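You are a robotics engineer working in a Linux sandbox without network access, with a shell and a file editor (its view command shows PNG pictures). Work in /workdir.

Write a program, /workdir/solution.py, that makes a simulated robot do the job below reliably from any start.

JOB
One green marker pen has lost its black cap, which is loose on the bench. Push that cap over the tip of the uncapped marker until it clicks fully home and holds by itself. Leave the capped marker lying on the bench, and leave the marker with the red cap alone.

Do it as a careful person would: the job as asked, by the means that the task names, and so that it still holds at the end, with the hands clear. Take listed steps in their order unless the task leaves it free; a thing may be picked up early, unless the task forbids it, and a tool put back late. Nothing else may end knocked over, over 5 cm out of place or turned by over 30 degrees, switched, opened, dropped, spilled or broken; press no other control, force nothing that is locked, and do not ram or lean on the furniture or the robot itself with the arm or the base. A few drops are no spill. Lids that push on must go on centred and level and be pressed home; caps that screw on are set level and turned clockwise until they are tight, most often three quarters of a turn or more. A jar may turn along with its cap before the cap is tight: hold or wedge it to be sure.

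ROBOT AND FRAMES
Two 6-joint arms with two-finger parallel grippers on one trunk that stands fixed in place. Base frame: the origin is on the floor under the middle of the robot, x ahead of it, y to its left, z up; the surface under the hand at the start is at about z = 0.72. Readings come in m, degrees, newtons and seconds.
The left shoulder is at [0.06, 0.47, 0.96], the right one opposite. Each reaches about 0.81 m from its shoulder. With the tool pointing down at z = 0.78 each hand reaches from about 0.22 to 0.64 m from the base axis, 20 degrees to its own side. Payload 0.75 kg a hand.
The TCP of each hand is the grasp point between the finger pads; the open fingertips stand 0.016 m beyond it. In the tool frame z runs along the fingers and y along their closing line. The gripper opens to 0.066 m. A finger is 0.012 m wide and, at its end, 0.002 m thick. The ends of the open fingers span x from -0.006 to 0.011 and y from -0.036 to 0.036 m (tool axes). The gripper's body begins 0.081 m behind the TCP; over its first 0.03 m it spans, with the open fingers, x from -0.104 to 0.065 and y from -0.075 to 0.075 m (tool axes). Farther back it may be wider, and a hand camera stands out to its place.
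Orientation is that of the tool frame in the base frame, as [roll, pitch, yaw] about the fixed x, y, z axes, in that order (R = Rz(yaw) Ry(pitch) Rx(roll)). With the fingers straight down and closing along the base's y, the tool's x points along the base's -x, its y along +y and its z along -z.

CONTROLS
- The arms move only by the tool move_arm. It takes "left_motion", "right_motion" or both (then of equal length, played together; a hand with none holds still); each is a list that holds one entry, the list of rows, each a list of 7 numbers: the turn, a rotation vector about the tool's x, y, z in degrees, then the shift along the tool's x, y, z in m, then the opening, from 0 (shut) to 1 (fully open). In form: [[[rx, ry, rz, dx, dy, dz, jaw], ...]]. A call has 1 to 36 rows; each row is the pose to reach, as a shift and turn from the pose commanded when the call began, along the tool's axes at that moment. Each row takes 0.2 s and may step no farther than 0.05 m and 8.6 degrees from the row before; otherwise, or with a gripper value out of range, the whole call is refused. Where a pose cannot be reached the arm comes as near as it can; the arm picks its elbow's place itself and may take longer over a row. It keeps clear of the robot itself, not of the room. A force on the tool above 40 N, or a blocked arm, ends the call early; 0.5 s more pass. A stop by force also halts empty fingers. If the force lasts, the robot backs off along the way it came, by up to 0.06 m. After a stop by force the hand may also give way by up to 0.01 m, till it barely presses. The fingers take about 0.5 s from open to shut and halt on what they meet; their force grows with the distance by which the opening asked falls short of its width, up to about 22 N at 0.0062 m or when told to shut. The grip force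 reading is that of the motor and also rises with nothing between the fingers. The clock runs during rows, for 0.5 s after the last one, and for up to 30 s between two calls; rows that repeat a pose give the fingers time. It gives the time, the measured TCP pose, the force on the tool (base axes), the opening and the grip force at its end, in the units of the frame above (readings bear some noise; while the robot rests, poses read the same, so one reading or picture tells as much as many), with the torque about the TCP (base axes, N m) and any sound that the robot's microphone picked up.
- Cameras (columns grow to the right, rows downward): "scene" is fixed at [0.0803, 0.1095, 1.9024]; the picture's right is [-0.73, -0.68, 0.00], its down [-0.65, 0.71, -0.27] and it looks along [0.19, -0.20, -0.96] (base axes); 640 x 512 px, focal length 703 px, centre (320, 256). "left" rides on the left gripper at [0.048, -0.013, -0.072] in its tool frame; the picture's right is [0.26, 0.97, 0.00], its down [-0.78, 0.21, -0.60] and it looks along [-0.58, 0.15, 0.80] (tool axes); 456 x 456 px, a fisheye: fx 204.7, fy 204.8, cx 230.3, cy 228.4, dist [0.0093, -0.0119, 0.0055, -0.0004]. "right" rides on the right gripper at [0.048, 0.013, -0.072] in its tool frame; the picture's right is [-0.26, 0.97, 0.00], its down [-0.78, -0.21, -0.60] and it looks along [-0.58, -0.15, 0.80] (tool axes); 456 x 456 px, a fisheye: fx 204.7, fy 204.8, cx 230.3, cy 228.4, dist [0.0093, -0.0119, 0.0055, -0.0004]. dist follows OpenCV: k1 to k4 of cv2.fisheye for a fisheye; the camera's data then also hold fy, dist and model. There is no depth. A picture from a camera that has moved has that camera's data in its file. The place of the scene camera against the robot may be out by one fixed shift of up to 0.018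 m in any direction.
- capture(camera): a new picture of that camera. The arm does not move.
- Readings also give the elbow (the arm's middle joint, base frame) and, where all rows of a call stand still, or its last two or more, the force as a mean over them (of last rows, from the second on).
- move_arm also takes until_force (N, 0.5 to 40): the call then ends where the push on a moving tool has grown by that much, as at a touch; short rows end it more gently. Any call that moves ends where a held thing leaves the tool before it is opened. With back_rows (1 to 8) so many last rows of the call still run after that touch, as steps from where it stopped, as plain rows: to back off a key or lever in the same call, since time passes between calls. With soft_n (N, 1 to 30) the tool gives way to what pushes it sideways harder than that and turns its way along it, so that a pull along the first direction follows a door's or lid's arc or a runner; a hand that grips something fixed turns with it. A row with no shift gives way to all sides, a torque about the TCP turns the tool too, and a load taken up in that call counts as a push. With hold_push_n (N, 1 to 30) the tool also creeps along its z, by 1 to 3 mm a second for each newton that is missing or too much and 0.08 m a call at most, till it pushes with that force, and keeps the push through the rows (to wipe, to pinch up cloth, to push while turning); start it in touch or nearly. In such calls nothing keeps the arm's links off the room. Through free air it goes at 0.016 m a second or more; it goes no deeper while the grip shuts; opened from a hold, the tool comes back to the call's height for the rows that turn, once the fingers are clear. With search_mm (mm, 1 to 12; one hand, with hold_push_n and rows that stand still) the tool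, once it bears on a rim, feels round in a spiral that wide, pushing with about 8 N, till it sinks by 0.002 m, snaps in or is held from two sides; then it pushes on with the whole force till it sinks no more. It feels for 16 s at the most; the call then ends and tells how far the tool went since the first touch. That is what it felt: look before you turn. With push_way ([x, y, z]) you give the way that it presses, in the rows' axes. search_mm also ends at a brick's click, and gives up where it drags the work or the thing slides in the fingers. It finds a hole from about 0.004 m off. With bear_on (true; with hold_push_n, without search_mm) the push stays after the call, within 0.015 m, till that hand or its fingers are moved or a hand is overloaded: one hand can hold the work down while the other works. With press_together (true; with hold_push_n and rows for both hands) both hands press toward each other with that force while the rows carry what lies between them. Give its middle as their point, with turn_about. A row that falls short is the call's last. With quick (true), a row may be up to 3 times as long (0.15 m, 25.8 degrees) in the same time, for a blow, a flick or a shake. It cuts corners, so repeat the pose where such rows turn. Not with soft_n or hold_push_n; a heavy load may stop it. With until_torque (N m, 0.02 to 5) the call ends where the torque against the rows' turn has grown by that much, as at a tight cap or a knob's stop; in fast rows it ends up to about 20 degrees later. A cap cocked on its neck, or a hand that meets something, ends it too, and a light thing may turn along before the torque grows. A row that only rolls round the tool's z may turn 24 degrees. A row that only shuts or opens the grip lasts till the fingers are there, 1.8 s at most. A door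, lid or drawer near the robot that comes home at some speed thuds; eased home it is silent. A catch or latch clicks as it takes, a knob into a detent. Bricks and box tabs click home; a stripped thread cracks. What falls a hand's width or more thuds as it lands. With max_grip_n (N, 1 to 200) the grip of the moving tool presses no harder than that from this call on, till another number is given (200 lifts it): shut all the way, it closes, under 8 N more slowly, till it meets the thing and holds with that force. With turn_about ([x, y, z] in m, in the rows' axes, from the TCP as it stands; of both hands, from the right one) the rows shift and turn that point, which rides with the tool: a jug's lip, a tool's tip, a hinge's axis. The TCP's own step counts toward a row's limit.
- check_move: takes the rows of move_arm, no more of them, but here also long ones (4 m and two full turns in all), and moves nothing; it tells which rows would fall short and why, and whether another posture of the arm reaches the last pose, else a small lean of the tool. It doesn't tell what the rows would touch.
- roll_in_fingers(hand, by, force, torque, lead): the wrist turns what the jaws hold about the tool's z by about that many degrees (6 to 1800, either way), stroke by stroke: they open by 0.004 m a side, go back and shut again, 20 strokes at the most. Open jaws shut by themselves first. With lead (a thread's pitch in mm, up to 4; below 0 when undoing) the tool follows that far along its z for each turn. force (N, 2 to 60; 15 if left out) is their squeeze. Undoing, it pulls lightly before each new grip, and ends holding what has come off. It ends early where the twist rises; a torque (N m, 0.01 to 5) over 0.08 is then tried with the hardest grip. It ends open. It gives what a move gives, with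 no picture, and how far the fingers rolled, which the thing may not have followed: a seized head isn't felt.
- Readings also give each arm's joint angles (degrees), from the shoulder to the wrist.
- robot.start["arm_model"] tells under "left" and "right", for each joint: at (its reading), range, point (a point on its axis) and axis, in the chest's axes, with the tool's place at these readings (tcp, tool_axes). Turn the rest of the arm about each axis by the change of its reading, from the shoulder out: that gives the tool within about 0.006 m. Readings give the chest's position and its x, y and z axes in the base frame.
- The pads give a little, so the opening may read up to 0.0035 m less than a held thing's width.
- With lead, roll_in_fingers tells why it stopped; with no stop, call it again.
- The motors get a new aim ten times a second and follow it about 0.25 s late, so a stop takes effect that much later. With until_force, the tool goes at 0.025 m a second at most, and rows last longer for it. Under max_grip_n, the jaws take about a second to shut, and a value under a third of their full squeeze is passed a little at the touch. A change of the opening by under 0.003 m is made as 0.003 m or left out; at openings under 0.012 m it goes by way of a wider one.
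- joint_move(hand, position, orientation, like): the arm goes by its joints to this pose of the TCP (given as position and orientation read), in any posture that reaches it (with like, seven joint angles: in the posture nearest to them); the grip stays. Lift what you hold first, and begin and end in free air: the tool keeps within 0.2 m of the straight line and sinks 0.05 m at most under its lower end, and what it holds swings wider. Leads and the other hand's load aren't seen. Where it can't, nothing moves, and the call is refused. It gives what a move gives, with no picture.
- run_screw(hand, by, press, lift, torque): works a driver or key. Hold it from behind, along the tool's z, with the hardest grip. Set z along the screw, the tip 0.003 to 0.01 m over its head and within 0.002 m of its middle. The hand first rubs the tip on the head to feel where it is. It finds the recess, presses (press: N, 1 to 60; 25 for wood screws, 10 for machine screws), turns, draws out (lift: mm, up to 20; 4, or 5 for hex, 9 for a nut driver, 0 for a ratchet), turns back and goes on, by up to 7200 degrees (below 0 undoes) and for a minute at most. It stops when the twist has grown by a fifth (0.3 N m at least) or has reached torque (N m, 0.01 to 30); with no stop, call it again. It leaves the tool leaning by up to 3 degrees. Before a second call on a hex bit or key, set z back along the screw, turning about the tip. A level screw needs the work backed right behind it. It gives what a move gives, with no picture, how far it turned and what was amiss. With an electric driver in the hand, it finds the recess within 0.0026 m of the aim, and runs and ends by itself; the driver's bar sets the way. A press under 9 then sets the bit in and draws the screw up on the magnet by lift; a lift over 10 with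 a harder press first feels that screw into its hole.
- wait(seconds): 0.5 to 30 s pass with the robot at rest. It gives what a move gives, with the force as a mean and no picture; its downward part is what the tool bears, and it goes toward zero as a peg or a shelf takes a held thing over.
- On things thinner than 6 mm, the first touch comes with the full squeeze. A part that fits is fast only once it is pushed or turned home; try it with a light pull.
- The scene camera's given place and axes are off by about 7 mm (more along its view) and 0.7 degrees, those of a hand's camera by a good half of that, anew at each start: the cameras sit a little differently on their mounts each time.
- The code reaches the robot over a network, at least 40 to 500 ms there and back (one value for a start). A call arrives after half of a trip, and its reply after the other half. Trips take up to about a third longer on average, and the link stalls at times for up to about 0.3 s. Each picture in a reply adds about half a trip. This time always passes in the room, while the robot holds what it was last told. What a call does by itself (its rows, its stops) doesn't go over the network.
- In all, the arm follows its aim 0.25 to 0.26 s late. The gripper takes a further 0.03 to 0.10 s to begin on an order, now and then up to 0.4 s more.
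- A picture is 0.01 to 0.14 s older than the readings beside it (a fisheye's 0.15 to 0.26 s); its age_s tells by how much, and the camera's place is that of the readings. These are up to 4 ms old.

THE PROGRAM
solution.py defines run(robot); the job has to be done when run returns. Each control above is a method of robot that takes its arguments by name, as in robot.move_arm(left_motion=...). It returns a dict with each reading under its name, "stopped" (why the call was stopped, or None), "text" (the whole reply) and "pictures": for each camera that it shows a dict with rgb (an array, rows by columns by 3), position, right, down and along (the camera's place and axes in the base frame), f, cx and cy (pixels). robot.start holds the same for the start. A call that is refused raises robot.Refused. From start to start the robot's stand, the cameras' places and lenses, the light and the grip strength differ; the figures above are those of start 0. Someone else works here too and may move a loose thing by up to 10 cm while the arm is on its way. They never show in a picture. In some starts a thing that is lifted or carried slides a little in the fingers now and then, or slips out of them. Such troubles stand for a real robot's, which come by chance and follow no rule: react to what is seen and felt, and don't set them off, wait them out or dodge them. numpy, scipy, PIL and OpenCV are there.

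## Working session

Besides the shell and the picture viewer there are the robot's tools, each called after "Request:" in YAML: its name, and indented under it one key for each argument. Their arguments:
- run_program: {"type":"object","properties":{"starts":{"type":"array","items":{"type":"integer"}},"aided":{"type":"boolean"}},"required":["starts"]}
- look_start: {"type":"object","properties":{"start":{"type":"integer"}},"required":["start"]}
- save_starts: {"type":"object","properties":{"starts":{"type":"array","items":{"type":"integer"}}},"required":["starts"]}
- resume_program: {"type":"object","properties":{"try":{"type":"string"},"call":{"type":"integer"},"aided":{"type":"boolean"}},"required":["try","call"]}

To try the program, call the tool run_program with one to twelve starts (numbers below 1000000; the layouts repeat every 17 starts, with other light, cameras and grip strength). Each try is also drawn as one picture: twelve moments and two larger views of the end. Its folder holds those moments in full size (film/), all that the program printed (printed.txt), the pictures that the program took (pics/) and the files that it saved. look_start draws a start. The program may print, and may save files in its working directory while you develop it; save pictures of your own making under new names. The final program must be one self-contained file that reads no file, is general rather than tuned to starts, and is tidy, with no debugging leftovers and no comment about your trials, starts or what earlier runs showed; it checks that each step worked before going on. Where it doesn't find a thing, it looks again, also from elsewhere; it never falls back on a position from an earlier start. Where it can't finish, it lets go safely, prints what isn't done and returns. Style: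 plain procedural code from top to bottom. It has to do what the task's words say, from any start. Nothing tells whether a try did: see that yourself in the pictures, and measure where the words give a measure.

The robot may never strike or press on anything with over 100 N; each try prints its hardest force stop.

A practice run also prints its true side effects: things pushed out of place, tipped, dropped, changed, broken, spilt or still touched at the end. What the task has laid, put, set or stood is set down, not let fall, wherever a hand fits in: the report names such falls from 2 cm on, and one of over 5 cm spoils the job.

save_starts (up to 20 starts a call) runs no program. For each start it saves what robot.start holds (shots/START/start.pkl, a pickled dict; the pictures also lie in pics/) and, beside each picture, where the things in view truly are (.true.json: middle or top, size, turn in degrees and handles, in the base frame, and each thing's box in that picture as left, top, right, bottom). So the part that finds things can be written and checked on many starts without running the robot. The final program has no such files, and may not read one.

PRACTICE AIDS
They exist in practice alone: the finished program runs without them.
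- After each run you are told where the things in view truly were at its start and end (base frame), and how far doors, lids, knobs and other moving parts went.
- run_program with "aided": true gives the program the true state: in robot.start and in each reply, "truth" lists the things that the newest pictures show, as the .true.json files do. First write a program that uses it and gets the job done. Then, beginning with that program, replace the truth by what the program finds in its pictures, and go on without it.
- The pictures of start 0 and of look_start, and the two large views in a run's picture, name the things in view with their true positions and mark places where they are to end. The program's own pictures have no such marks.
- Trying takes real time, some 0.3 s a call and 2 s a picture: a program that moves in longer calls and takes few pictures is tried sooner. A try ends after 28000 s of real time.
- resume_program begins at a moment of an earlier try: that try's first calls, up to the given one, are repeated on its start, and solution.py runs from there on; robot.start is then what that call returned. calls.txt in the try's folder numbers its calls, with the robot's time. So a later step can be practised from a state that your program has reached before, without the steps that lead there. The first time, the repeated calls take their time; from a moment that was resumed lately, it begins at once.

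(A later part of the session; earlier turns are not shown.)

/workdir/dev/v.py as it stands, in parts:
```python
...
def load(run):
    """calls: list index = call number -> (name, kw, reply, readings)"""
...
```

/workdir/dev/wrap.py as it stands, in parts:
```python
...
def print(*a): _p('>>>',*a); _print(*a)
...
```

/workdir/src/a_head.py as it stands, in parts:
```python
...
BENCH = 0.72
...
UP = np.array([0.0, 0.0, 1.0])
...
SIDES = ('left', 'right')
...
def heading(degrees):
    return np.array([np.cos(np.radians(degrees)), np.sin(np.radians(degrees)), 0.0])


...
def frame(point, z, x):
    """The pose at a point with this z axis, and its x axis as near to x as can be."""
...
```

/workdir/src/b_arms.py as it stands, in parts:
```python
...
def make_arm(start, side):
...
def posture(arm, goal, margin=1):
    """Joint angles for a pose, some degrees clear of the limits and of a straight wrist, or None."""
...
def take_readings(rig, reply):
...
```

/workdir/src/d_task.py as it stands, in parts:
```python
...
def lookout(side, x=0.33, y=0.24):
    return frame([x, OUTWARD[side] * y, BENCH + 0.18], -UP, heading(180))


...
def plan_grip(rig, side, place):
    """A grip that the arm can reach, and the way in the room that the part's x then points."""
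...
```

```bash
cd /workdir && cat src/d_task.py
```

```text
# ---------------------------------------------------------------- looking

def look(rig, name):
    camera = make_camera(rig['robot'].capture(camera=name)['pictures'][name])
    if name in SIDES:
        camera['place'] += rig[name]['pose'][:3, :3] @ rig[name]['lens']
    return camera


def hands_of(rig):
    return [(rig[side]['pose'], rig[side]['opening']) for side in SIDES]


def lookout(side, x=0.33, y=0.24):
    return frame([x, OUTWARD[side] * y, BENCH + 0.18], -UP, heading(180))


def calibrate(rig, side):
    """Find where the hand's camera really sits, from its open fingers before two backgrounds."""
    arm = rig[side]
    camera = seen_from(arm['pose'], look(rig, side))
    first = dict(camera, rgb=rig['robot'].start['pictures'][side]['rgb'])
    arm['lens'] = arm['lens'] + lens_offset([camera, first], arm['opening'])


def find(rig, side, thing):
    """The pose of a thing on the bench, looked for from here and then from other places."""
    for spot in (None, (0.33, 0.24), (0.33, 0.04), (0.45, 0.18), (0.33, 0.36)):
        if spot:
            reach(rig, side, lookout(side, *spot), tries=1)
        found = survey([look(rig, 'scene'), look(rig, side)], thing, hands_of(rig))
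        if found:
            return found[0][1]
    raise Trouble(f'the {thing} is nowhere to be seen')


def check_grip(rig, side, thing):
    """Measure how the thing sits between the fingers, since it may have slid."""
    arm = rig[side]
    camera = seen_from(arm['pose'], look(rig, side))
    fits = [locate(camera, thing, nudged(arm['grip'], [0, 0, slide, 0, tilt]), [(ORIGIN, arm['opening'])],
                   0.004, (0.005, 0.001, 0.006, 0.015, 0.12))
            for slide in (0, -0.012, 0.012) for tilt in (0, -0.25, 0.25)]
    grip, score = max(fits, key=lambda each: each[1])
    if fits[0][1] > score - 0.03:
        grip, score = fits[0]
    if score > GOOD_FIT:
        arm['grip'] = grip


# ---------------------------------------------------------------- taking and laying down

def grip_of(angle, depth, ahead):
    """A part's pose in the tool: its axis leans by angle toward the camera and crosses the
    fingers at depth, and its origin lies ahead of that point."""
    way = np.array([np.sin(np.radians(angle)), 0, np.cos(np.radians(angle))])
    return frame([0.0025, 0, depth] + ahead * way, way, -UP)


def stands(place):
    return place[2, 2] < -0.7


def can_reach(arm, tool, margin):
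    return all(posture(arm, shifted(tool, height * UP), margin) is not None for height in (0, 0.08))


def plan_grip(rig, side, place):
    """A grip that the arm can reach, and the way in the room that the part's x then points."""
    if stands(place):
        choices = [(grip_of(25, 0.016, 0.022), heading(angle)) for angle in (-90, -135, 180, -45)]
    else:
        angles, ahead = ((70, 82, -110), 0.032) if side == 'left' else ((62, -115), 0.025)
        choices = [(grip_of(angle, 0.009, ahead), UP) for angle in angles]
    for grip, top in choices:
        if can_reach(rig[side], frame(place[:3, 3], place[:3, 2], top) @ inv(grip), 6):
            return grip, top
    raise Trouble(f'the {PART[side]} lies out of reach')


def hover(rig, side, thing):
    """Go over the thing till a look from there agrees on where and how it rests."""
    place = find(rig, side, thing)
    for _ in range(4):
        grip, top = plan_grip(rig, side, place)
        reach(rig, side, shifted(frame(place[:3, 3], place[:3, 2], top) @ inv(grip), 0.08 * UP), tries=1)
        expected, place = place, find(rig, side, thing)
        if apart(expected, place)[0] < 0.04 and expected[:3, 2] @ place[:3, 2] > 0.9:
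            return place, grip, top
    raise Trouble(f'the {PART[side]} is not where it seemed to be')


def take(rig, side, thing):
    """Take the thing off the bench, steering by the hand's camera, and lift it a little."""
    arm = rig[side]
    place, grip, top = hover(rig, side, thing)
    arm['jaw'] = 1.0 if stands(place) else 0.7
    for height in (0.04, 0.014, 0, 0, 0):
        tool = frame(place[:3, 3], place[:3, 2], top) @ inv(grip)
        reach(rig, side, shifted(tool, height * UP), pace=0.008, within=0.002)
        level = frame(place[:3, 3], -UP if stands(place) else place[:3, 2] * [1, 1, 0], top)
        place, score = locate(look(rig, side), thing, level, hands_of(rig))
        if score < GOOD_FIT:
            raise Trouble(f'the {PART[side]} is no longer under the hand')
        error = np.abs(apply(inv(arm['pose'] @ grip), place[:3, 3]))
        if (error < [0.0025, 0.0018, 0.003]).all():
            break
    if error.max() > 0.006:
        raise Trouble(f'the {PART[side]} is not between the fingers')
    set_jaw(rig, side, 0.0)
    if not 0.015 < arm['opening'] < 0.028:
        raise Trouble(f'the fingers missed the {PART[side]}')
    arm['grip'] = grip
    check_grip(rig, side, thing)
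    arm['taken'] = arm['pose'] @ arm['grip']
    if arm['home'] is None:
        arm['home'] = arm['taken']
    reach(rig, side, shifted(arm['pose'], 0.025 * UP), pace=0.008, tries=1)


def lay(rig, side, thing, place):
    """Set the held thing down at this pose, or as near as the arm gets, let go and rise."""
    arm = rig[side]
    for _ in range(12):
        if can_reach(arm, place @ inv(arm['grip']), 2):
            break
        place = shifted(place, 0.012 * unit((arm['points'][0] - place[:3, 3]) * [0.3, 1, 0]))
    for height, pace in ((0.022, 0.015), (0.008, 0.004), (-0.003, 0.002)):
        reach(rig, side, shifted(place, height * UP) @ inv(arm['grip']), pace, tries=1)
        if height > 0:
            check_grip(rig, side, thing)
    arm['grip'] = None
    set_jaw(rig, side, 0.65)
    reach(rig, side, shifted(arm['pose'], 0.07 * UP), pace=0.008, tries=1)


def fetch(rig, side, thing):
    """Get the thing into the fingers with its front end pointing away from the hand."""
    arm = rig[side]
    if arm['grip'] is None:
        take(rig, side, thing)
    if arm['grip'][0, 2] < -0.5:
        # It could only be taken back to front, so it is first laid where the wrist turns freely.
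        spot = [0.33, 0.22 * OUTWARD[side], arm['taken'][2, 3]]
        lay(rig, side, thing, frame(spot, heading(90 * OUTWARD[side]), UP))
        take(rig, side, thing)


# ---------------------------------------------------------------- joining

def meeting(rig):
    """Where the marker is held for capping: low in front of the robot, nib toward the right hand."""
    grip = rig['right']['grip']
    way = heading(-62) + 0.27 * UP if grip is None or grip[2, 2] > 0.7 else heading(-48) + 0.05 * UP
    return nudged(frame([0.335, 0, BENCH + 0.059], way, UP), [0, 0, 0, 0, 0, -0.7])


def facing(marker, gap):
    """The cap's pose in line with the marker, its mouth this far from the shoulder."""
    return nudged(marker, [0, 0, gap, 0, 0, np.pi / 2]) @ FLIP


def make_room(rig):
    """Part the hands and bring each to its own side, an empty one open and raised."""
    if rig['mated']:
        if rig['right']['grip'] is None or rig['latched']:
            rig['right']['grip'] = None
            set_jaw(rig, 'right', 1.0)
        reach(rig, 'right', shifted(rig['right']['pose'], 0.06 * rig['axis']), pace=0.006, tries=1)
        rig['mated'] = False
    for side in ('right', 'left'):
        arm = rig[side]
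        if arm['grip'] is None:
            set_jaw(rig, side, max(arm['jaw'], 0.65))
            if arm['pose'][2, 3] < BENCH + 0.08:
                reach(rig, side, shifted(arm['pose'], 0.06 * UP), pace=0.01, tries=1)
            arm['jaw'] = 1.0
            if apart(arm['pose'], lookout(side))[0] > 0.03:
                reach(rig, side, lookout(side), tries=1)
        elif not rig['latched'] and arm['grip'][0, 2] > -0.5:
            park(rig, side)


def park(rig, side):
    pose = meeting(rig) if side == 'left' else facing(meeting(rig), 0)
    reach(rig, side, shifted(pose, [0, 0.2 * OUTWARD[side], 0]) @ inv(rig[side]['grip']), tries=1)


def fit_pair(rig, cameras, link, spans):
    """Fit the parts in the hand cameras, from link, a guess at the right tool's pose in the left.

    spans names the (hand, part) views to use. Gives both grips, the link and each view's share.
    """
    left, right = rig['left'], rig['right']

    def poses_at(x):
        moved = nudged(link @ right['grip'], x[10:]) @ inv(right['grip'])
        return nudged(left['grip'], x[:5]), nudged(right['grip'], x[5:10]), moved

    def views_at(x):
        marker, cap, moved = poses_at(x)
        poses = {'marker': marker, 'cap': moved @ cap}
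        hands = [(ORIGIN, left['opening']), (moved, right['opening'])]
        placed = {'left': cameras['left'], 'right': seen_from(inv(moved), cameras['right'])}
        return [(placed[side], part, poses, hands) for side, part in spans]

    spread = np.array([0.002, 0.001, 0.002, 0.015, 0.05] * 2 + [0.008] * 3 + [0.07] * 3)
    x, shares = fit(views_at, spread, spans.values())
    return *poses_at(x), shares


def measure_pair(rig, bias):
    """Measure both grips and the pose bias by which the readings misplace one hand against the other.

    Gives the new bias and the cap's offset from the marker's shoulder.
    """
    cameras = {side: seen_from(rig[side]['pose'], look(rig, side)) for side in SIDES}
    read = inv(rig['left']['pose']) @ rig['right']['pose']
    spans = {('left', 'marker'): 6, ('right', 'cap'): 6, ('right', 'marker'): 10, ('left', 'cap'): 10}
    fits = [fit_pair(rig, cameras, read @ bias, spans)]
    if min(fits[0][3]) < 0.6:
        pivot, rough = rig['left']['grip'], []
        for tilts in 0.18 * np.mgrid[-1:2, -1:2].reshape(2, -1).T:
            link = nudged(pivot, [0, 0, 0, *tilts]) @ inv(pivot) @ read @ bias
            rough.append(fit_pair(rig, cameras, link, {('right', 'marker'): 60}))
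        rough.sort(key=lambda each: -each[3][0])
        fits += [fit_pair(rig, cameras, each[2], spans) for each in rough[:3]]
    marker, cap, link, shares = max(fits, key=lambda each: 2 * each[3][2] + each[3][3])
    if min(shares[0], max(shares[2:])) < 0.45:
        raise Trouble('the marker and the cap cannot be made out together')
    rig['left']['grip'], rig['right']['grip'] = marker, cap
    return inv(read) @ link, inv(facing(marker, 0) @ FLIP) @ link @ cap @ FLIP


def bring_cap(rig, bias, gap, tries):
    left, right = rig['left'], rig['right']
    goal = left['pose'] @ facing(left['grip'], gap) @ inv(right['grip']) @ inv(bias)
    reach(rig, 'right', goal, pace=0.004, within=0.0012, tries=tries)


def cap_depth(rig):
    """How far the cap's mouth is from the shoulder by the readings, apart from their bias."""
    return (inv(rig['left']['pose'] @ rig['left']['grip']) @ rig['right']['pose'] @ rig['right']['grip'])[2, 3]


def push(rig, force, rows):
    """Press the cap onto the marker with this force, or pull at it if the force is negative."""
    way = -np.sign(force) * rig['axis'] @ rig['right']['pose'][:3, :3]
    rig['right']['lag'] = np.zeros(6)
    play(rig, 'right', [ORIGIN] * rows, hold_push_n=abs(force), push_way=way.tolist())


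def line_up(rig):
    """Hold the cap in front of the nib and slide it on, steering by both hand cameras."""
    for side, gap in (('left', None), ('right', 0.06)):
        for _ in range(2):
            pose = meeting(rig) if gap is None else facing(meeting(rig), gap)
            reach(rig, side, pose @ inv(rig[side]['grip']))
            before = rig[side]['grip']
            check_grip(rig, side, PART[side])
            if apart(before, rig[side]['grip'])[1] < 6:
                break
    rig['mated'], rig['axis'] = True, meeting(rig)[:3, 2]
    bias, offset = measure_pair(rig, ORIGIN)
    for gap, allowed in ((0.042, 0.004), (0.034, 0.002), (0.024, 0.002), (0.015, 0.002)):
        for _ in range(4):
            bring_cap(rig, bias, gap, 2)
            bias, offset = measure_pair(rig, bias)
            if np.hypot(*offset[:2, 3]) < allowed and np.hypot(*offset[:2, 2]) < 0.06:
                break
        else:
            raise Trouble('the cap does not line up with the marker')
        rig['axis'] = (rig['left']['pose'] @ rig['left']['grip'])[:3, 2]
    if offset[2, 3] > 0.021:
        raise Trouble('the cap does not go over the tip')
    for gap in (0.007, 0.0):
        bring_cap(rig, bias, gap, 1)


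def press_home(rig):
    """Press till the cap snaps in, then make sure that it holds against a light pull."""
    for force in (14, 20):
        push(rig, force, 10)
        if rig['latched']:
            break
    else:
        raise Trouble('the cap does not click')
    depth = cap_depth(rig)
    push(rig, -6, 4)
    if not rig['latched'] or cap_depth(rig) - depth > 0.003:
        rig['latched'] = False
        raise Trouble('the cap does not hold')


# ---------------------------------------------------------------- the job

def cap_marker(rig):
    fetch(rig, 'right', 'cap')
    park(rig, 'right')
    fetch(rig, 'left', 'marker')
    line_up(rig)
    press_home(rig)
    make_room(rig)


def put_back(rig):
    """Lay the capped marker where it came from, and see that it lies there with its cap on."""
    arm = rig['left']
    if arm['grip'] is None:
        place = find(rig, 'left', 'capped')
        if apart(place, arm['home'])[0] < 0.04 and place[:3, 2] @ arm['home'][:3, 2] > 0.93:
            return
    fetch(rig, 'left', 'capped')
    lay(rig, 'left', 'capped', arm['home'])
    find(rig, 'left', 'capped')


def let_go(rig):
    """Set down whatever is still held and bring the hands clear."""
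    things = {'right': 'cap', 'left': 'capped' if rig['latched'] else 'marker'}
    for _ in range(3):
        try:
            make_room(rig)
            for side, thing in things.items():
                if rig[side]['grip'] is not None:
                    lay(rig, side, thing, rig[side]['taken'])
                    make_room(rig)
            return
        except Trouble as trouble:
            print(f'While letting go: {trouble}.')


def run(robot):
    rig = {'robot': robot, 'calibrated': False, 'mated': False, 'latched': False}
    rig.update({side: make_arm(robot.start, side) for side in SIDES})
    take_readings(rig, robot.start)
    for _ in range(ATTEMPTS):
        try:
            make_room(rig)
            if not rig['calibrated']:
                for side in SIDES:
                    calibrate(rig, side)
                rig['calibrated'] = True
            if not rig['latched']:
                cap_marker(rig)
            put_back(rig)
            make_room(rig)
            print('The cap is on and the marker lies on the bench.')
            return
        except Trouble as trouble:
            print(f'Trouble: {trouble}.')
    let_go(rig)
    print('Not done: ' + ('the capped marker was not seen back in its place.' if rig['latched']
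                          else 'the cap is not on the marker.'))
```

```bash
cd /workdir && cat dev/v.py dev/surveys.py dev/firsts.py dev/wrap.py dev/build.sh; cat dev/mkinject.py; ls runs
```

```text
import pickle,json,time,sys
exec(open('/workdir/src/a_head.py').read()); exec(open('/workdir/src/c_vision.py').read())
np.set_printoptions(suppress=True,linewidth=200,precision=3)
def pose_of(r,h):
    T=np.eye(4); T[:3,:3]=Rotation.from_euler('xyz',r[h+'_orientation'],degrees=True).as_matrix(); T[:3,3]=r[h+'_position']; return T
def save(n,im): cv2.imwrite('/workdir/view/'+n,np.ascontiguousarray(im[...,::-1]))
exec(open('/workdir/src/b_arms.py').read()); exec(open('/workdir/src/d_task.py').read())
import re,ast
def load(run):
    """calls: list index = call number -> (name, kw, reply, readings)"""
    L=pickle.load(open(f'/workdir/runs/{run}/log.pkl','rb')); out=[]; last=None; lens=None
    for name,kw,r in L:
        if name=='note':
            if kw=='set_up': lens=np.array(ast.literal_eval(r))*1e-3
            if kw=='calibrate': lens=[*(lens or []),np.array(ast.literal_eval(r))*1e-3]
            continue
        if 'left_position' in r: last=r
        out.append((name,kw,r,last))
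    return out,lens
class Fake:
    def __init__(s,calls,n): s.calls=calls; s.n=n
    def capture(s,camera):
        for k in list(range(s.n,min(s.n+3,len(s.calls))))+list(range(s.n,0,-1)):
            if camera in s.calls[k][2].get('pictures',{}): return s.calls[k][2]
def rig_at(run,n,gl=None,gr=None):
    calls,lens=load(run); rig={'robot':Fake(calls,n),'mated':False}; rig.update({s:make_arm(calls[0][2],s) for s in SIDES}); take_readings(rig,calls[n][3])
    for s,l,g in zip(SIDES,lens,(gl,gr)):
        rig[s]['lens']=l
        if g is not None:
            a=np.radians(g[0]); rig[s]['grip']=frame(np.array(g[1:])*1e-3,[np.sin(a),0,np.cos(a)],-UP)
    return rig
def draw(views,sc=2,crop=None):
    ims={}
    for v in views:
        k=id(v[0]['rgb']); im=ims.setdefault(k,cv2.resize(v[0]['rgb'],None,fx=sc,fy=sc,interpolation=cv2.INTER_CUBIC))
        for p in outline(*v)[1]: cv2.circle(im,tuple(map(int,(p+0.5)*sc)),1,(255,0,0) if v[1]=='marker' else (0,160,255),-1)
    return [im if crop is None else im[crop[1]*sc:crop[3]*sc,crop[0]*sc:crop[2]*sc] for im in ims.values()]
_fit=fit; LAST={}
def fit(*a,**k):
    out=_fit(*a,**k); LAST.update(x=out[0],sh=out[1],before=a[0](0*out[0]),after=a[0](out[0])); return out
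import sys,glob,os
exec(open('/workdir/dev/v.py').read())
from multiprocessing import Pool
def items(run):
    out=[]
    for l in open(f'/workdir/runs/{run}/trace.txt'):
        m=re.search(r'#(\d+) survey (\w+)',l)
        if m: out.append((run,int(m[1]),m[2]))
    return out
def setting(run,n,thing):
    calls,lens=load(run); rig=rig_at(run,n-1); side=calls[n][1]['camera']
    return [look(rig,'scene'),look(rig,side)],hands_of(rig)
def one(it):
    cv2.setNumThreads(1)
    cams,H=setting(*it); t=time.process_time(); r=survey(cams,it[2],H); t=time.process_time()-t
    if not r: return it,None
    b=r[0]; flip=[s for s,p in r if apart(p,b[1])[0]<0.12 and p[:3,2]@b[1][:3,2]<0.5]; far=[(s,p) for s,p in r if apart(p,b[1])[0]>=0.12]
    return it,(b[0],b[1][:3,3],b[1][:3,2],flip[0] if flip else 0,far[0][0] if far else 0,far[0][1][:2,3] if far else '',t)
if __name__=='__main__':
    runs=[os.path.basename(d) for a in sys.argv[2:] for d in sorted(glob.glob(f'/workdir/runs/{a}*'))]
    its=[i for r in runs for i in items(r) if i[2] in sys.argv[1].split(',')]
    with Pool() as p:
        for it,r in p.imap(one,its):
            print(*it,'NONE' if r is None else '%.2f %s %s flip %.2f far %.2f %s %.1fs'%(r[0],r[1],np.round(r[2],1),r[3]/r[0],r[4]/r[0],r[5],r[6]))
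exec(open('dev/v.py').read())
import glob,os
_fp=fit_pair; FP=[]
def fit_pair(*a):
    o=_fp(*a); FP.append((o,LAST['after'])); return o
ims=[]
for d in sorted(sum([glob.glob('runs/'+a+'*') for a in sys.argv[1:]],[])):
    run=os.path.basename(d); f=d+'/trace.txt' if os.path.exists(d+'/trace.txt') else d+'/printed.txt'
    lines=[l for l in open(f) if 'check_grip' in l]; k=0
    for a,b in zip(lines,lines[1:]):
        if 'marker' in a and 'check_grip cap ' in b:
            g=[[float(v) for v in re.findall(r'-?\d+\.?\d*',l.split('ang')[1])[:4]] for l in (a,b)]; n=int(re.search(r'#(\d+)',b)[1])+1
            k+=1
            if k>2: break
            rig=rig_at(run,n,*g); FP.clear(); t=time.time()
            try: bias,off=measure_pair(rig,ORIGIN)
            except Trouble as e: print(run,n,e,[np.round(o[3],2) for o,_ in FP]); continue
            o,v=[x for x in FP if x[0][0] is rig['left']['grip']][0]
            print(run,n,'%.1fs'%(time.time()-t),np.round(o[3],2),'first',np.round(FP[0][0][3][2:],2),'off',(off[:3,3]*1e3).round(1),np.degrees(off[:2,2]).round(1),'roll',np.degrees(np.arctan2(off[1,0],off[0,0])).round())
            a,b=draw(v,2,(140,0,310,250)); ims.append(np.hstack([a,b]))
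ims+=[0*ims[0]]*(-len(ims)%3)
save('m.png',cv2.resize(np.vstack([np.hstack(ims[i:i+3]) for i in range(0,len(ims),3)]),None,fx=0.8,fy=0.8,interpolation=cv2.INTER_AREA))

# ---- dev wrapper
import pickle as _pk, time as _tm
_LOG=[]; _T=[0]
_TR=[]
def _p(*a): _TR.append(' '.join(['%5.1f'%_T[0],*map(str,a)]))
_print=print
def print(*a): _p('>>>',*a); _print(*a)
def _truth(r):
    t=r.get('truth')
    if not t: return ''
    t=t['things'] if isinstance(t,dict) else t
    return ' '.join('%s%s t%d'%(o['name'][0],o['centre'],o['tilt']) for o in t if o['name'].startswith('black') or (o['name']=='marker cap' and o['centre'][0]<0.56))
class _Proxy:
    def __init__(s,robot): s.r=robot; s.start=robot.start; s.Refused=robot.Refused; _LOG.append(('start',{},robot.start)); s.n=0; s.last=None
    def __getattr__(s,name):
        def call(**kw):
            r=getattr(s.r,name)(**kw); s.n+=1; _LOG.append((name,kw,r)); _T[0]=r.get('time_s',_T[0])
            extra=[l[:200] for l in r['text'].split('\n') if not l.startswith(('left','right','chest','time','stops so far'))] if name!='capture' else []
            if extra: _p('#%d'%s.n,extra)
            if name=='capture' and _truth(r) and _truth(r)!=s.last: s.last=_truth(r); _p('#%d'%s.n,'   truth',_truth(r))
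            return r
        return call
def _trace(name,show):
    f=globals()[name]
    def g(*a,**k):
        out=f(*a,**k); _LOG.append(('note',name,show(out,*a))); _p('#%d'%_R[0].n,name,_LOG[-1][2]); return out
    globals()[name]=g
def _f(v,k=1): return np.round(np.asarray(v)*k,3 if k==1 else 1).tolist()
def _g(g): return 'ang %.0f at %s'%(np.degrees(np.arctan2(g[0,2],g[2,2])),_f(g[:3,3],1e3)) if g is not None else None
_R=[None]; _LAST={}
_loc=locate
def locate(*a,**k):
    out=_loc(*a,**k); _LAST.setdefault('loc',[]).append(out[1]); return out
_fit=fit
def fit(*a,**k):
    out=_fit(*a,**k); _LAST['sh']=out[1]; _LAST['views']=a[0](out[0]); return out
_trace('survey',lambda o,c,t,h:'%s %s'%(t,[(round(float(s),2),_f(p[:3,3]),np.round(p[:3,2],1).tolist()) for s,p in o[:1]+[x for x in o if apart(x[1],o[0][1])[0]>0.015][:1]]))
_trace('check_grip',lambda o,rig,s,t:'%s %s %.2f'%(t,_g(rig[s]['grip']),max(_LAST['loc'][-9:])))
_trace('take',lambda o,rig,s,t:'%s %s %s'%(s,_f(rig[s]['taken'][:3,3]),_f(rig[s]['taken'][:3,2])))
_fp=fit_pair
def fit_pair(*a):
    o=_fp(*a); _LAST.setdefault('fp',[]).append(o); return o
def _sh(rig):
    f=_LAST.pop('fp'); return [x[3] for x in f if x[0] is rig['left']['grip']][0]+[len(f)]
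_trace('measure_pair',lambda o,rig,b:'off %s %s sh %s | %s | %s'%(_f(o[1][:3,3],1e3),_f(o[1][:2,2],57.3),np.round(_sh(rig),2).tolist(),_g(rig['left']['grip']),_g(rig['right']['grip'])))
_trace('push',lambda o,rig,f,n:'%d depth %.1f'%(f,1e3*cap_depth(rig)))
_trace('calibrate',lambda o,rig,s:str(_f(rig[s]['lens'],1e3)))
_trace('lay',lambda o,rig,s,t,p:t)
_run=run
def run(robot):
    _R[0]=_Proxy(robot)
    try: _run(_R[0])
    finally: _pk.dump(_LOG,open('log.pkl','wb')); open('trace.txt','w').write('\n'.join(_TR)+'\n')
#!/bin/sh
# build.sh [extra dev files]
cd /workdir; cat src/a_head.py src/b_arms.py src/c_vision.py src/d_task.py "$@" > solution.py; python -m py_compile solution.py
"""mkinject.py start:scenario ... -> dev/inject.py (practice only: opens a jaw for a moment to mimic a slip)"""
import sys,pickle
plan={}
for a in sys.argv[1:]:
    n,sc=a.split(':'); st=pickle.load(open(f'/workdir/shots/{n}/start.pkl','rb')); plan[round(st['left_position'][0],3),round(st['right_position'][1],3)]=sc
open('/workdir/dev/inject.py','w').write('''
# ---- dev fault injection
import inspect as _in
_PLAN=%r
_SC={'cappark':('park','right',1,0.6,'right'),'caplift':('park','right',1,0.1,'right'),'capline':('line_up','right',1,0.5,'right'),
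 'capnear':('bring_cap','right',2,0.9,'right'),'capon':('bring_cap','right',-1,0.5,'right'),
 'mcarry':('line_up','left',1,0.5,'left'),'mlift':('line_up','left',1,0.15,'left'),'mend':('line_up','left',1,0.95,'left'),'mnear':('bring_cap','right',2,0.9,'left'),
 'ccarry':('lay','left',1,0.5,'left'),'cstart':('lay','left',1,0.1,'left')}
_CNT=[0]; _reach=reach
def reach(rig,side,goal,*a,**k):
    st=rig['robot'].start; key=min(_PLAN,key=lambda q:abs(q[0]-st['left_position'][0])+abs(q[1]-st['right_position'][1]))
    fn,sd,nth,share,hand=_SC[_PLAN[key]]
    fr=_in.stack()[1]
    if fr.function==fn and side==sd and _CNT[0]<99:
        _CNT[0]+=1
        if _CNT[0]==nth or (nth<0 and fr.frame.f_locals.get('gap')==0.007):
            _CNT[0]=100
            path=waypoints(rig,side,posture(rig[side],goal),40)
            _reach(rig,side,forward(rig[side],path[int(share*39)])[0],tries=1)
            rows=[[0]*6+[0.5]]*4+[[0]*7]*4
            take_readings(rig,rig['robot'].move_arm(**{hand+'_motion':[rows]}))
            print('INJECTED',_PLAN[key],rig[hand]['opening'])
    return _reach(rig,side,goal,*a,**k)
'''%plan)
002_start2
003_start2
004_start1
005_start1
006_start1
007_start1
008_start1
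009_start1
010_start1
011_start1
012_start1
013_start3
014_start0
014_start4
014_start5
014_start6
014_start7
014_start8
015_start1
015_start10
015_start11
015_start12
015_start13
015_start14
015_start15
015_start2
015_start7
015_start9
016_start100
016_start101
016_start102
016_start103
016_start104
016_start105
016_start106
016_start107
016_start108
016_start109
016_start110
016_start111
017_start104
018_start104
019_start0
019_start1
019_start2
019_start3
019_start4
019_start5
019_start6
019_start7
```

```bash
cd /workdir && (time python dev/surveys.py marker,capped 015 016 > /tmp/s1.txt 2>&1) 2>&1 | tail -3 & cd /workdir && (time python dev/firsts.py 015 016 > /tmp/f1.txt 2>&1) 2>&1 | tail -3; wait; tail -50 /tmp/s1.txt; cat /tmp/f1.txt
```

```text
real	0m59.584s
user	0m32.888s
sys	0m1.532s
real	2m21.039s
user	3m57.217s
sys	0m1.964s
015_start7 79 capped 1.47 [0.36  0.195 0.729] [ 0.   1.  -0.1] flip 0.00 far 0.00  3.7s
015_start9 23 marker 2.89 [0.364 0.071 0.716] [ 0.2  1.  -0.1] flip 0.68 far 0.00  2.9s
015_start9 26 marker 2.77 [0.36  0.093 0.726] [ 0.1  1.  -0. ] flip 0.44 far 0.00  2.1s
015_start9 79 capped 1.46 [0.359 0.094 0.726] [ 0.1  1.  -0.1] flip 0.00 far 0.00  2.8s
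016_start100 21 marker 3.77 [0.36  0.138 0.736] [0.1 1.  0.1] flip 0.55 far 0.00  2.3s
016_start100 24 marker 2.58 [0.363 0.137 0.73 ] [0.2 1.  0. ] flip 0.51 far 0.00  2.6s
016_start100 29 marker 3.61 [0.36 0.14 0.74] [0.1 1.  0.1] flip 0.56 far 0.00  2.4s
016_start100 32 marker 2.51 [0.363 0.137 0.73 ] [0.2 1.  0. ] flip 0.46 far 0.00  2.7s
016_start100 79 capped 1.46 [0.365 0.134 0.728] [ 0.2  1.  -0. ] flip 0.00 far 0.00  2.6s
016_start101 22 marker 3.55 [0.354 0.129 0.742] [0.1 1.  0. ] flip 0.55 far 0.00  3.5s
016_start101 25 marker 2.77 [0.35  0.139 0.721] [ 0.1  1.  -0. ] flip 0.51 far 0.00  2.3s
016_start101 77 capped 1.50 [0.353 0.138 0.722] [ 0.1  1.  -0.1] flip 0.00 far 0.00  3.9s
016_start102 22 marker 3.69 [0.37  0.082 0.728] [0.1 1.  0.1] flip 0.62 far 0.00  3.2s
016_start102 25 marker 3.11 [0.365 0.082 0.728] [0.2 1.  0. ] flip 0.60 far 0.00  3.0s
016_start102 75 capped 1.66 [0.367 0.08  0.729] [0.2 1.  0. ] flip 0.00 far 0.00  3.9s
016_start103 24 marker 3.59 [0.366 0.193 0.73 ] [0.2 1.  0.1] flip 0.52 far 0.00  3.1s
016_start103 27 marker 2.77 [0.369 0.193 0.731] [0.2 1.  0. ] flip 0.48 far 0.00  2.6s
016_start103 32 marker 3.59 [0.366 0.193 0.73 ] [0.2 1.  0.1] flip 0.54 far 0.00  3.2s
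016_start103 35 marker 2.66 [0.368 0.193 0.731] [0.2 1.  0. ] flip 0.49 far 0.00  2.7s
016_start103 40 marker 3.63 [0.366 0.193 0.729] [0.1 1.  0.1] flip 0.53 far 0.00  3.0s
016_start103 43 marker 2.71 [0.369 0.193 0.731] [0.2 1.  0. ] flip 0.48 far 0.00  3.0s
016_start103 48 marker 3.56 [0.366 0.193 0.729] [0.2 1.  0.1] flip 0.52 far 0.00  2.8s
016_start103 51 marker 2.79 [0.368 0.193 0.731] [0.2 1.  0. ] flip 0.47 far 0.00  2.7s
016_start103 56 marker 3.59 [0.366 0.193 0.731] [0.2 1.  0.1] flip 0.53 far 0.00  3.2s
016_start103 59 marker 2.74 [0.368 0.193 0.732] [0.2 1.  0. ] flip 0.45 far 0.00  2.3s
016_start103 116 capped 1.57 [0.372 0.19  0.732] [ 0.2  1.  -0. ] flip 0.00 far 0.00  3.2s
016_start104 21 marker 3.44 [0.367 0.132 0.721] [ 0.1  1.  -0. ] flip 0.59 far 0.00  3.2s
016_start104 24 marker 2.84 [0.356 0.141 0.727] [ 0.1  1.  -0. ] flip 0.45 far 0.00  2.5s
016_start104 74 capped 1.28 [0.356 0.139 0.736] [0.1 1.  0.1] flip 0.00 far 0.00  3.8s
016_start105 22 marker 3.67 [0.367 0.088 0.723] [0.1 1.  0. ] flip 0.56 far 0.00  3.2s
016_start105 25 marker 2.91 [0.365 0.095 0.73 ] [0.1 1.  0. ] flip 0.52 far 0.00  3.2s
016_start105 77 capped 1.63 [0.367 0.093 0.729] [0.1 1.  0. ] flip 0.00 far 0.00  4.7s
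016_start106 21 marker 3.89 [0.363 0.178 0.733] [ 0.1  1.  -0. ] flip 0.49 far 0.00  3.6s
016_start106 24 marker 3.77 [0.357 0.183 0.725] [ 0.2  1.  -0. ] flip 0.47 far 0.00  3.7s
016_start106 72 capped 1.68 [0.357 0.183 0.725] [ 0.2  1.  -0.1] flip 0.00 far 0.00  4.3s
016_start107 22 marker 3.39 [0.351 0.132 0.737] [0.2 1.  0.1] flip 0.46 far 0.00  3.5s
016_start107 25 marker 2.48 [0.358 0.136 0.727] [0.2 1.  0. ] flip 0.45 far 0.00  2.2s
016_start107 78 capped 1.49 [0.359 0.137 0.726] [ 0.2  1.  -0.1] flip 0.00 far 0.00  4.3s
016_start108 22 marker 3.47 [0.382 0.085 0.739] [-0.  1.  0.] flip 0.45 far 0.00  3.5s
016_start108 25 marker 2.80 [0.359 0.082 0.729] [0. 1. 0.] flip 0.49 far 0.00  3.3s
016_start108 79 capped 1.55 [0.358 0.091 0.725] [ 0.   1.  -0.1] flip 0.00 far 0.00  4.2s
016_start109 23 marker 3.85 [0.361 0.191 0.727] [ 0.  1. -0.] flip 0.39 far 0.00  3.6s
016_start109 26 marker 2.86 [0.354 0.195 0.728] [ 0.  1. -0.] flip 0.47 far 0.00  2.7s
016_start109 80 capped 1.47 [0.36  0.195 0.729] [ 0.   1.  -0.1] flip 0.00 far 0.00  3.9s
016_start110 25 marker 3.88 [0.367 0.146 0.722] [0.2 1.  0.1] flip 0.50 far 0.00  3.1s
016_start110 28 marker 2.53 [0.372 0.142 0.734] [0.2 1.  0.1] flip 0.00 far 0.00  2.7s
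016_start110 89 capped 1.52 [0.376 0.142 0.734] [ 0.2  1.  -0. ] flip 0.00 far 0.00  3.6s
016_start111 23 marker 3.40 [0.357 0.081 0.728] [ 0.1  1.  -0. ] flip 0.63 far 0.00  3.1s
016_start111 26 marker 2.50 [0.359 0.094 0.728] [ 0.2  1.  -0. ] flip 0.49 far 0.00  2.5s
016_start111 88 capped 1.45 [0.362 0.093 0.727] [ 0.2  1.  -0.1] flip 0.00 far 0.00  3.9s
015_start1 41 4.4s [0.87 0.9  0.87 0.81] first [0.12 0.78] off [-5.  -7.3 63.6] [-2.   5.8] roll 0.0
015_start10 40 3.6s [0.92 0.83 0.8  0.82] first [0.44 0.2 ] off [-11.2   9.4  48.3] [-4.5 -5.1] roll 3.0
015_start11 41 3.5s [0.82 0.87 0.93 0.  ] first [0.25 0.07] off [-26.7 -40.1  61.1] [-10.2   1.5] roll -1.0
015_start12 40 1.6s [0.79 0.84 0.84 0.12] first [0.33 0.03] off [-14.1 -21.2  63. ] [ 2.7 -5.4] roll 2.0
015_start13 43 0.6s [0.86 0.89 0.75 0.82] first [0.75 0.82] off [-8.4 -6.5 58.3] [-1.7 -1.6] roll 1.0
015_start14 41 0.7s [0.91 0.84 0.69 0.76] first [0.69 0.76] off [-3.1 -3.1 51.2] [-5.1 -3.8] roll 1.0
015_start15 42 0.6s [0.88 0.86 0.84 0.82] first [0.84 0.82] off [-5.1  6.2 60. ] [0.9 2.2] roll 1.0
015_start2 46 2.8s [0.81 0.89 0.69 0.66] first [0.15 0.11] off [-11.9 -11.4  58.6] [ 0.6 -4.4] roll -1.0
015_start7 41 4.0s [0.85 0.91 0.74 0.62] first [0.19 0.06] off [-22.6 -15.4  65.1] [-4.6 -7.7] roll 1.0
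015_start9 43 3.4s [0.81 0.91 0.81 0.  ] first [0.08 0.05] off [-20.7 -24.   59.2] [-2.8 -1.7] roll -1.0
016_start100 48 0.6s [0.82 0.85 0.8  0.81] first [0.8  0.81] off [-1.9  4.7 59.9] [2.4 5.3] roll 0.0
016_start101 40 3.3s [0.82 0.87 0.87 0.03] first [0.13 0.08] off [-22.5 -16.5  57. ] [-3.9 -6.9] roll -0.0
016_start102 41 3.0s [0.87 0.88 0.77 0.72] first [0.13 0.  ] off [ 3.9 15.4 48.5] [ 1.8 -3.9] roll 4.0
016_start103 78 3.8s [0.89 0.79 0.87 0.67] first [0.14 0.81] off [-3.5 -8.9 63.9] [4.3 5.6] roll -1.0
016_start104 41 3.8s [0.8  0.91 0.73 0.24] first [0.71 0.18] off [-13.2 -10.7  62. ] [-3.5 -4.5] roll 2.0
016_start105 44 0.6s [0.88 0.84 0.8  0.8 ] first [0.8 0.8] off [-3.5  4.6 58.1] [ 5.4 -0.3] roll 1.0
016_start106 40 0.6s [0.84 0.89 0.8  0.82] first [0.8  0.82] off [-8.  -4.4 57. ] [ 0.5 -3.9] roll 1.0
016_start107 40 0.7s [0.87 0.88 0.81 0.75] first [0.81 0.75] off [ 2.9 -5.9 57.7] [ 2.6 -5.8] roll 0.0
016_start108 43 4.4s [0.83 0.91 0.75 0.6 ] first [0.32 0.37] off [-4.7 -7.4 48.8] [-10.9  -3. ] roll -2.0
016_start109 41 2.5s [0.88 0.88 0.77 0.39] first [0.18 0.04] off [-21.1 -13.9  65.7] [-3.5 -5.2] roll 2.0
016_start110 44 4.7s [0.78 0.9  0.71 0.71] first [0.13 0.13] off [ 9.8 24.2 48. ] [6.  1.2] roll 3.0
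016_start111 43 3.0s [0.87 0.87 0.85 0.  ] first [0.1  0.05] off [-19.1 -22.6  59.3] [-4.1  0.9] roll 0.0
```

```bash
cd /workdir && wc -l /tmp/s1.txt && grep -c NONE /tmp/s1.txt; head -32 /tmp/s1.txt; ls shots | tr '\n' ' '; cat > /tmp/reachmap.py <<'EOF'
exec(open('/workdir/dev/v.py').read())
import pickle
st=pickle.load(open('/workdir/shots/0/start.pkl','rb'))
rig={'mated':False}; rig.update({s:make_arm(st,s) for s in SIDES}); take_readings(rig,st)
for s in SIDES: rig[s]['angles']=posture(rig[s],lookout(s))
def ok(side,place):
    try: g,top=plan_grip(rig,side,place); return g
    except Trouble: return None
print('standing cap')
ys=np.arange(-0.30,0.11,0.02)
print('      '+' '.join('%5.2f'%y for y in ys))
for x in np.arange(0.24,0.50,0.02):
    print('%.2f  '%x+' '.join('    %s'%('.' if ok('right',frame([x,y,BENCH],-UP,heading(0))) is None else 'X') for y in ys))
for h in (20,50,80,110,140):
    print('marker heading',h)
    ys=np.arange(-0.08,0.29,0.02)
    print('      '+' '.join('%5.2f'%y for y in ys))
    for x in np.arange(0.24,0.50,0.04):
        row=[]
        for y in ys:
            g=ok('left',frame(np.array([x,y,BENCH+0.01])+0.03*heading(h),heading(h),UP))
            row.append('    .' if g is None else '%5d'%round(np.degrees(np.arctan2(g[0,2],g[2,2]))))
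        print('%.2f  '%x+' '.join(row))
EOF
time python /tmp/reachmap.py
```

```text
76 /tmp/s1.txt
0
015_start1 21 marker 3.72 [0.368 0.194 0.727] [0.2 1.  0.1] flip 0.55 far 0.00  3.1s
015_start1 24 marker 2.79 [0.369 0.192 0.731] [0.2 1.  0. ] flip 0.45 far 0.00  3.2s
015_start1 72 capped 1.54 [0.373 0.192 0.731] [ 0.2  1.  -0. ] flip 0.00 far 0.00  3.1s
015_start10 21 marker 2.50 [0.368 0.182 0.737] [0.  1.  0.1] flip 0.51 far 0.00  3.0s
015_start10 24 marker 3.93 [0.361 0.182 0.724] [ 0.1  1.  -0. ] flip 0.51 far 0.00  2.6s
015_start10 84 capped 1.61 [0.364 0.183 0.725] [ 0.1  1.  -0.1] flip 0.00 far 0.00  3.2s
015_start11 21 marker 3.70 [0.355 0.14  0.737] [0. 1. 0.] flip 0.52 far 0.00  2.9s
015_start11 24 marker 2.50 [0.349 0.147 0.729] [ 0.1  1.  -0.1] flip 0.49 far 0.00  2.0s
015_start11 78 capped 1.27 [0.354 0.147 0.726] [ 0.1  1.  -0.1] flip 0.00 far 0.00  3.2s
015_start12 21 marker 1.90 [0.361 0.124 0.718] [ 0.1  1.  -0. ] flip 0.76 far 0.00  2.4s
015_start12 24 marker 2.23 [0.355 0.141 0.729] [ 0.1  1.  -0. ] flip 0.51 far 0.00  2.8s
015_start12 77 capped 1.22 [0.357 0.142 0.731] [0.2 1.  0. ] flip 0.00 far 0.00  4.0s
015_start13 23 marker 3.47 [0.365 0.138 0.738] [0.1 1.  0.1] flip 0.54 far 0.00  3.4s
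015_start13 26 marker 2.78 [0.361 0.137 0.728] [0.1 1.  0. ] flip 0.50 far 0.00  2.4s
015_start13 75 capped 1.45 [0.366 0.134 0.727] [ 0.1  1.  -0.1] flip 0.00 far 0.00  3.1s
015_start14 21 marker 3.64 [0.362 0.147 0.739] [0.  1.  0.1] flip 0.55 far 0.00  3.1s
015_start14 24 marker 2.63 [0.36  0.146 0.733] [ 0.1  1.  -0. ] flip 0.48 far 0.00  2.9s
015_start14 76 capped 1.53 [0.363 0.144 0.729] [ 0.1  1.  -0. ] flip 0.00 far 0.00  3.5s
015_start15 23 marker 3.83 [0.361 0.137 0.739] [0.1 1.  0.1] flip 0.54 far 0.00  3.5s
015_start15 26 marker 2.78 [0.363 0.137 0.729] [0.2 1.  0. ] flip 0.50 far 0.00  3.7s
015_start15 76 capped 1.53 [0.368 0.134 0.728] [ 0.2  1.  -0. ] flip 0.00 far 0.00  3.9s
015_start2 21 marker 2.86 [0.372 0.126 0.711] [0.1 1.  0. ] flip 0.65 far 0.00  2.3s
015_start2 24 marker 2.38 [0.354 0.14  0.727] [ 0.1  1.  -0. ] flip 0.53 far 0.00  2.4s
015_start2 83 capped 1.43 [0.355 0.142 0.727] [ 0.1  1.  -0.1] flip 0.00 far 0.00  3.3s
015_start7 21 marker 3.64 [0.357 0.191 0.733] [0. 1. 0.] flip 0.48 far 0.00  3.1s
015_start7 24 marker 2.79 [0.353 0.196 0.729] [ 0.  1. -0.] flip 0.50 far 0.00  2.6s
015_start7 79 capped 1.47 [0.36  0.195 0.729] [ 0.   1.  -0.1] flip 0.00 far 0.00  3.7s
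015_start9 23 marker 2.89 [0.364 0.071 0.716] [ 0.2  1.  -0.1] flip 0.68 far 0.00  2.9s
015_start9 26 marker 2.77 [0.36  0.093 0.726] [ 0.1  1.  -0. ] flip 0.44 far 0.00  2.1s
015_start9 79 capped 1.46 [0.359 0.094 0.726] [ 0.1  1.  -0.1] flip 0.00 far 0.00  2.8s
016_start100 21 marker 3.77 [0.36  0.138 0.736] [0.1 1.  0.1] flip 0.55 far 0.00  2.3s
016_start100 24 marker 2.58 [0.363 0.137 0.73 ] [0.2 1.  0. ] flip 0.51 far 0.00  2.6s
0 1 10 11 12 13 14 15 16 2 3 4 5 6 7 8 9 standing cap
      -0.30 -0.28 -0.26 -0.24 -0.22 -0.20 -0.18 -0.16 -0.14 -0.12 -0.10 -0.08 -0.06 -0.04 -0.02  0.00  0.02  0.04  0.06  0.08  0.10
0.24      X     X     X     X     X     X     X     X     X     X     X     X     X     X     X     X     X     X     X     X     X
0.26      X     X     X     X     X     X     X     X     X     X     X     X     X     X     X     X     X     X     X     X     X
0.28      X     X     X     X     X     X     X     X     X     X     X     X     X     X     X     X     X     X     X     X     X
0.30      X     X     X     X     X     X     X     X     X     X     X     X     X     X     X     X     X     X     X     X     X
0.32      X     X     X     X     X     X     X     X     X     X     X     X     X     X     X     X     X     X     X     X     X
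0.34      X     X     X     X     X     X     X     X     X     X     X     X     X     X     X     X     X     X     X     X     X
0.36      X     X     X     X     X     X     X     X     X     X     X     X     X     X     X     X     X     X     X     X     X
0.38      X     X     X     X     X     X     X     X     X     X     X     X     X     X     X     X     X     X     X     X     X
0.40      X     X     X     X     X     X     X     X     X     X     X     X     X     X     X     X     X     X     X     X     X
0.42      X     X     X     X     X     X     X     X     X     X     X     X     X     X     X     X     X     X     X     X     .
0.44      X     X     X     X     X     X     X     X     X     X     X     X     X     X     X     X     X     X     X     .     .
0.46      X     X     X     X     X     X     X     X     X     X     X     X     X     X     X     X     X     X     X     .     .
0.48      X     X     X     X     X     X     X     X     X     X     X     X     X     X     X     X     X     X     .     .     .
marker heading 20
      -0.08 -0.06 -0.04 -0.02  0.00  0.02  0.04  0.06  0.08  0.10  0.12  0.14  0.16  0.18  0.20  0.22  0.24  0.26  0.28
0.24      .    70    70    70    70    70    70    70    70    70    70    70    70    70    70    70    70    70    70
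0.28      .    82    70    70    70    70    70    70    70    70    70    70    70    70    70    70    70    70    70
0.32      .     .    70    70    70    70    70    70    70    70    70    70    70    70    70    70    70    70    70
0.36      .     .     .    70    70    70    70    70    70    70    70    70    70    70    70    70    70    70    70
0.40      .     .     .     .    70    70    70    70    70    70    70    70    70    70    70    70    70    70    70
0.44      .     .     .     .     .    70    70    70    70    70    70    70    70    70    70    70    70    70    70
0.48      .     .     .     .     .     .     .    70    70    70    70    70    70    70    70    70    70    70    70
marker heading 50
      -0.08 -0.06 -0.04 -0.02  0.00  0.02  0.04  0.06  0.08  0.10  0.12  0.14  0.16  0.18  0.20  0.22  0.24  0.26  0.28
0.24   -110    82    82    70    70    70    70    70    70    70    70    70    70    70    70    70    70    70    70
0.28   -110  -110    82    82    70    70    70    70    70    70    70    70    70    70    70    70    70    70    70
0.32      .  -110  -110    82    70    70    70    70    70    70    70    70    70    70    70    70    70    70    70
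0.36      .     .  -110  -110    82    70    70    70    70    70    70    70    70    70    70    70    70    70    70
0.40      .     .     .     .  -110    82    70    70    70    70    70    70    70    70    70    70    70    70    70
0.44      .     .     .     .     .     .  -110    70    70    70    70    70    70    70    70    70    70    70    70
0.48      .     .     .     .     .     .     .     .    82    70    70    70    70    70    70    70    70    70    70
marker heading 80
      -0.08 -0.06 -0.04 -0.02  0.00  0.02  0.04  0.06  0.08  0.10  0.12  0.14  0.16  0.18  0.20  0.22  0.24  0.26  0.28
0.24   -110  -110    82    82    70    70    70    70    70    70    70    70    70    70    70    70    70    70    70
0.28   -110  -110  -110    82    82    70    70    70    70    70    70    70    70    70    70    70    70    70    70
0.32   -110  -110  -110  -110    82    82    70    70    70    70    70    70    70    70    70    70    70    70    70
0.36   -110  -110  -110  -110  -110    82    82    70    70    70    70    70    70    70    70    70    70    70    70
0.40      .     .  -110  -110  -110  -110    82    82    70    70    70    70    70    70    70    70    70    70    70
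0.44      .     .     .     .  -110  -110  -110  -110    82    82    70    70    70    70    70    70    70    70    70
0.48      .     .     .     .     .     .  -110  -110  -110    82    82    70    70    70    70    70    70    70    70
marker heading 110
      -0.08 -0.06 -0.04 -0.02  0.00  0.02  0.04  0.06  0.08  0.10  0.12  0.14  0.16  0.18  0.20  0.22  0.24  0.26  0.28
0.24      .     .    82    82    82    70    70    70    70    70    70    70    70    70    70    70    70    70    70
0.28      .     .     .    82    82    82    70    70    70    70    70    70    70    70    70    70    70    70    70
0.32      .     .     .  -110    82    82    82    70    70    70    70    70    70    70    70    70    70    70    70
0.36   -110  -110  -110  -110  -110    82    82    82    70    70    70    70    70    70    70    70    70    70    70
0.40      .  -110  -110  -110  -110  -110  -110    82    82    70    70    70    70    70    70    70    70    70    70
0.44      .     .  -110  -110  -110  -110  -110  -110    82    82    82    70    70    70    70    70    70    70    70
0.48      .     .     .     .  -110  -110  -110  -110  -110  -110    82    82    82    82    70    70    70    70    70
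marker heading 140
      -0.08 -0.06 -0.04 -0.02  0.00  0.02  0.04  0.06  0.08  0.10  0.12  0.14  0.16  0.18  0.20  0.22  0.24  0.26  0.28
0.24   -110  -110    82    82    70    70    70    70    70    70    70    70    70    70    70    70    70    70    70
0.28   -110  -110  -110    82    82    70    70    70    70    70    70    70    70    70    70    70    70    70    70
0.32   -110  -110  -110  -110    82    82    82    70    70    70    70    70    70    70    70    70    70    70    70
0.36   -110  -110  -110  -110  -110    82    82    82    70    70    70    70    70    70    70    70    70    70    70
0.40      .  -110  -110  -110  -110  -110  -110    82    82    82    70    70    70    70    70    70    70    70    70
0.44      .     .  -110  -110  -110  -110  -110  -110    82    82    82    82    70    70    70    70    70    70    70
0.48      .     .     .     .  -110     .     .     .     .     .     .    82    82    82    82    70    70    70    70
real	0m20.346s
user	0m20.238s
sys	0m0.100s
```

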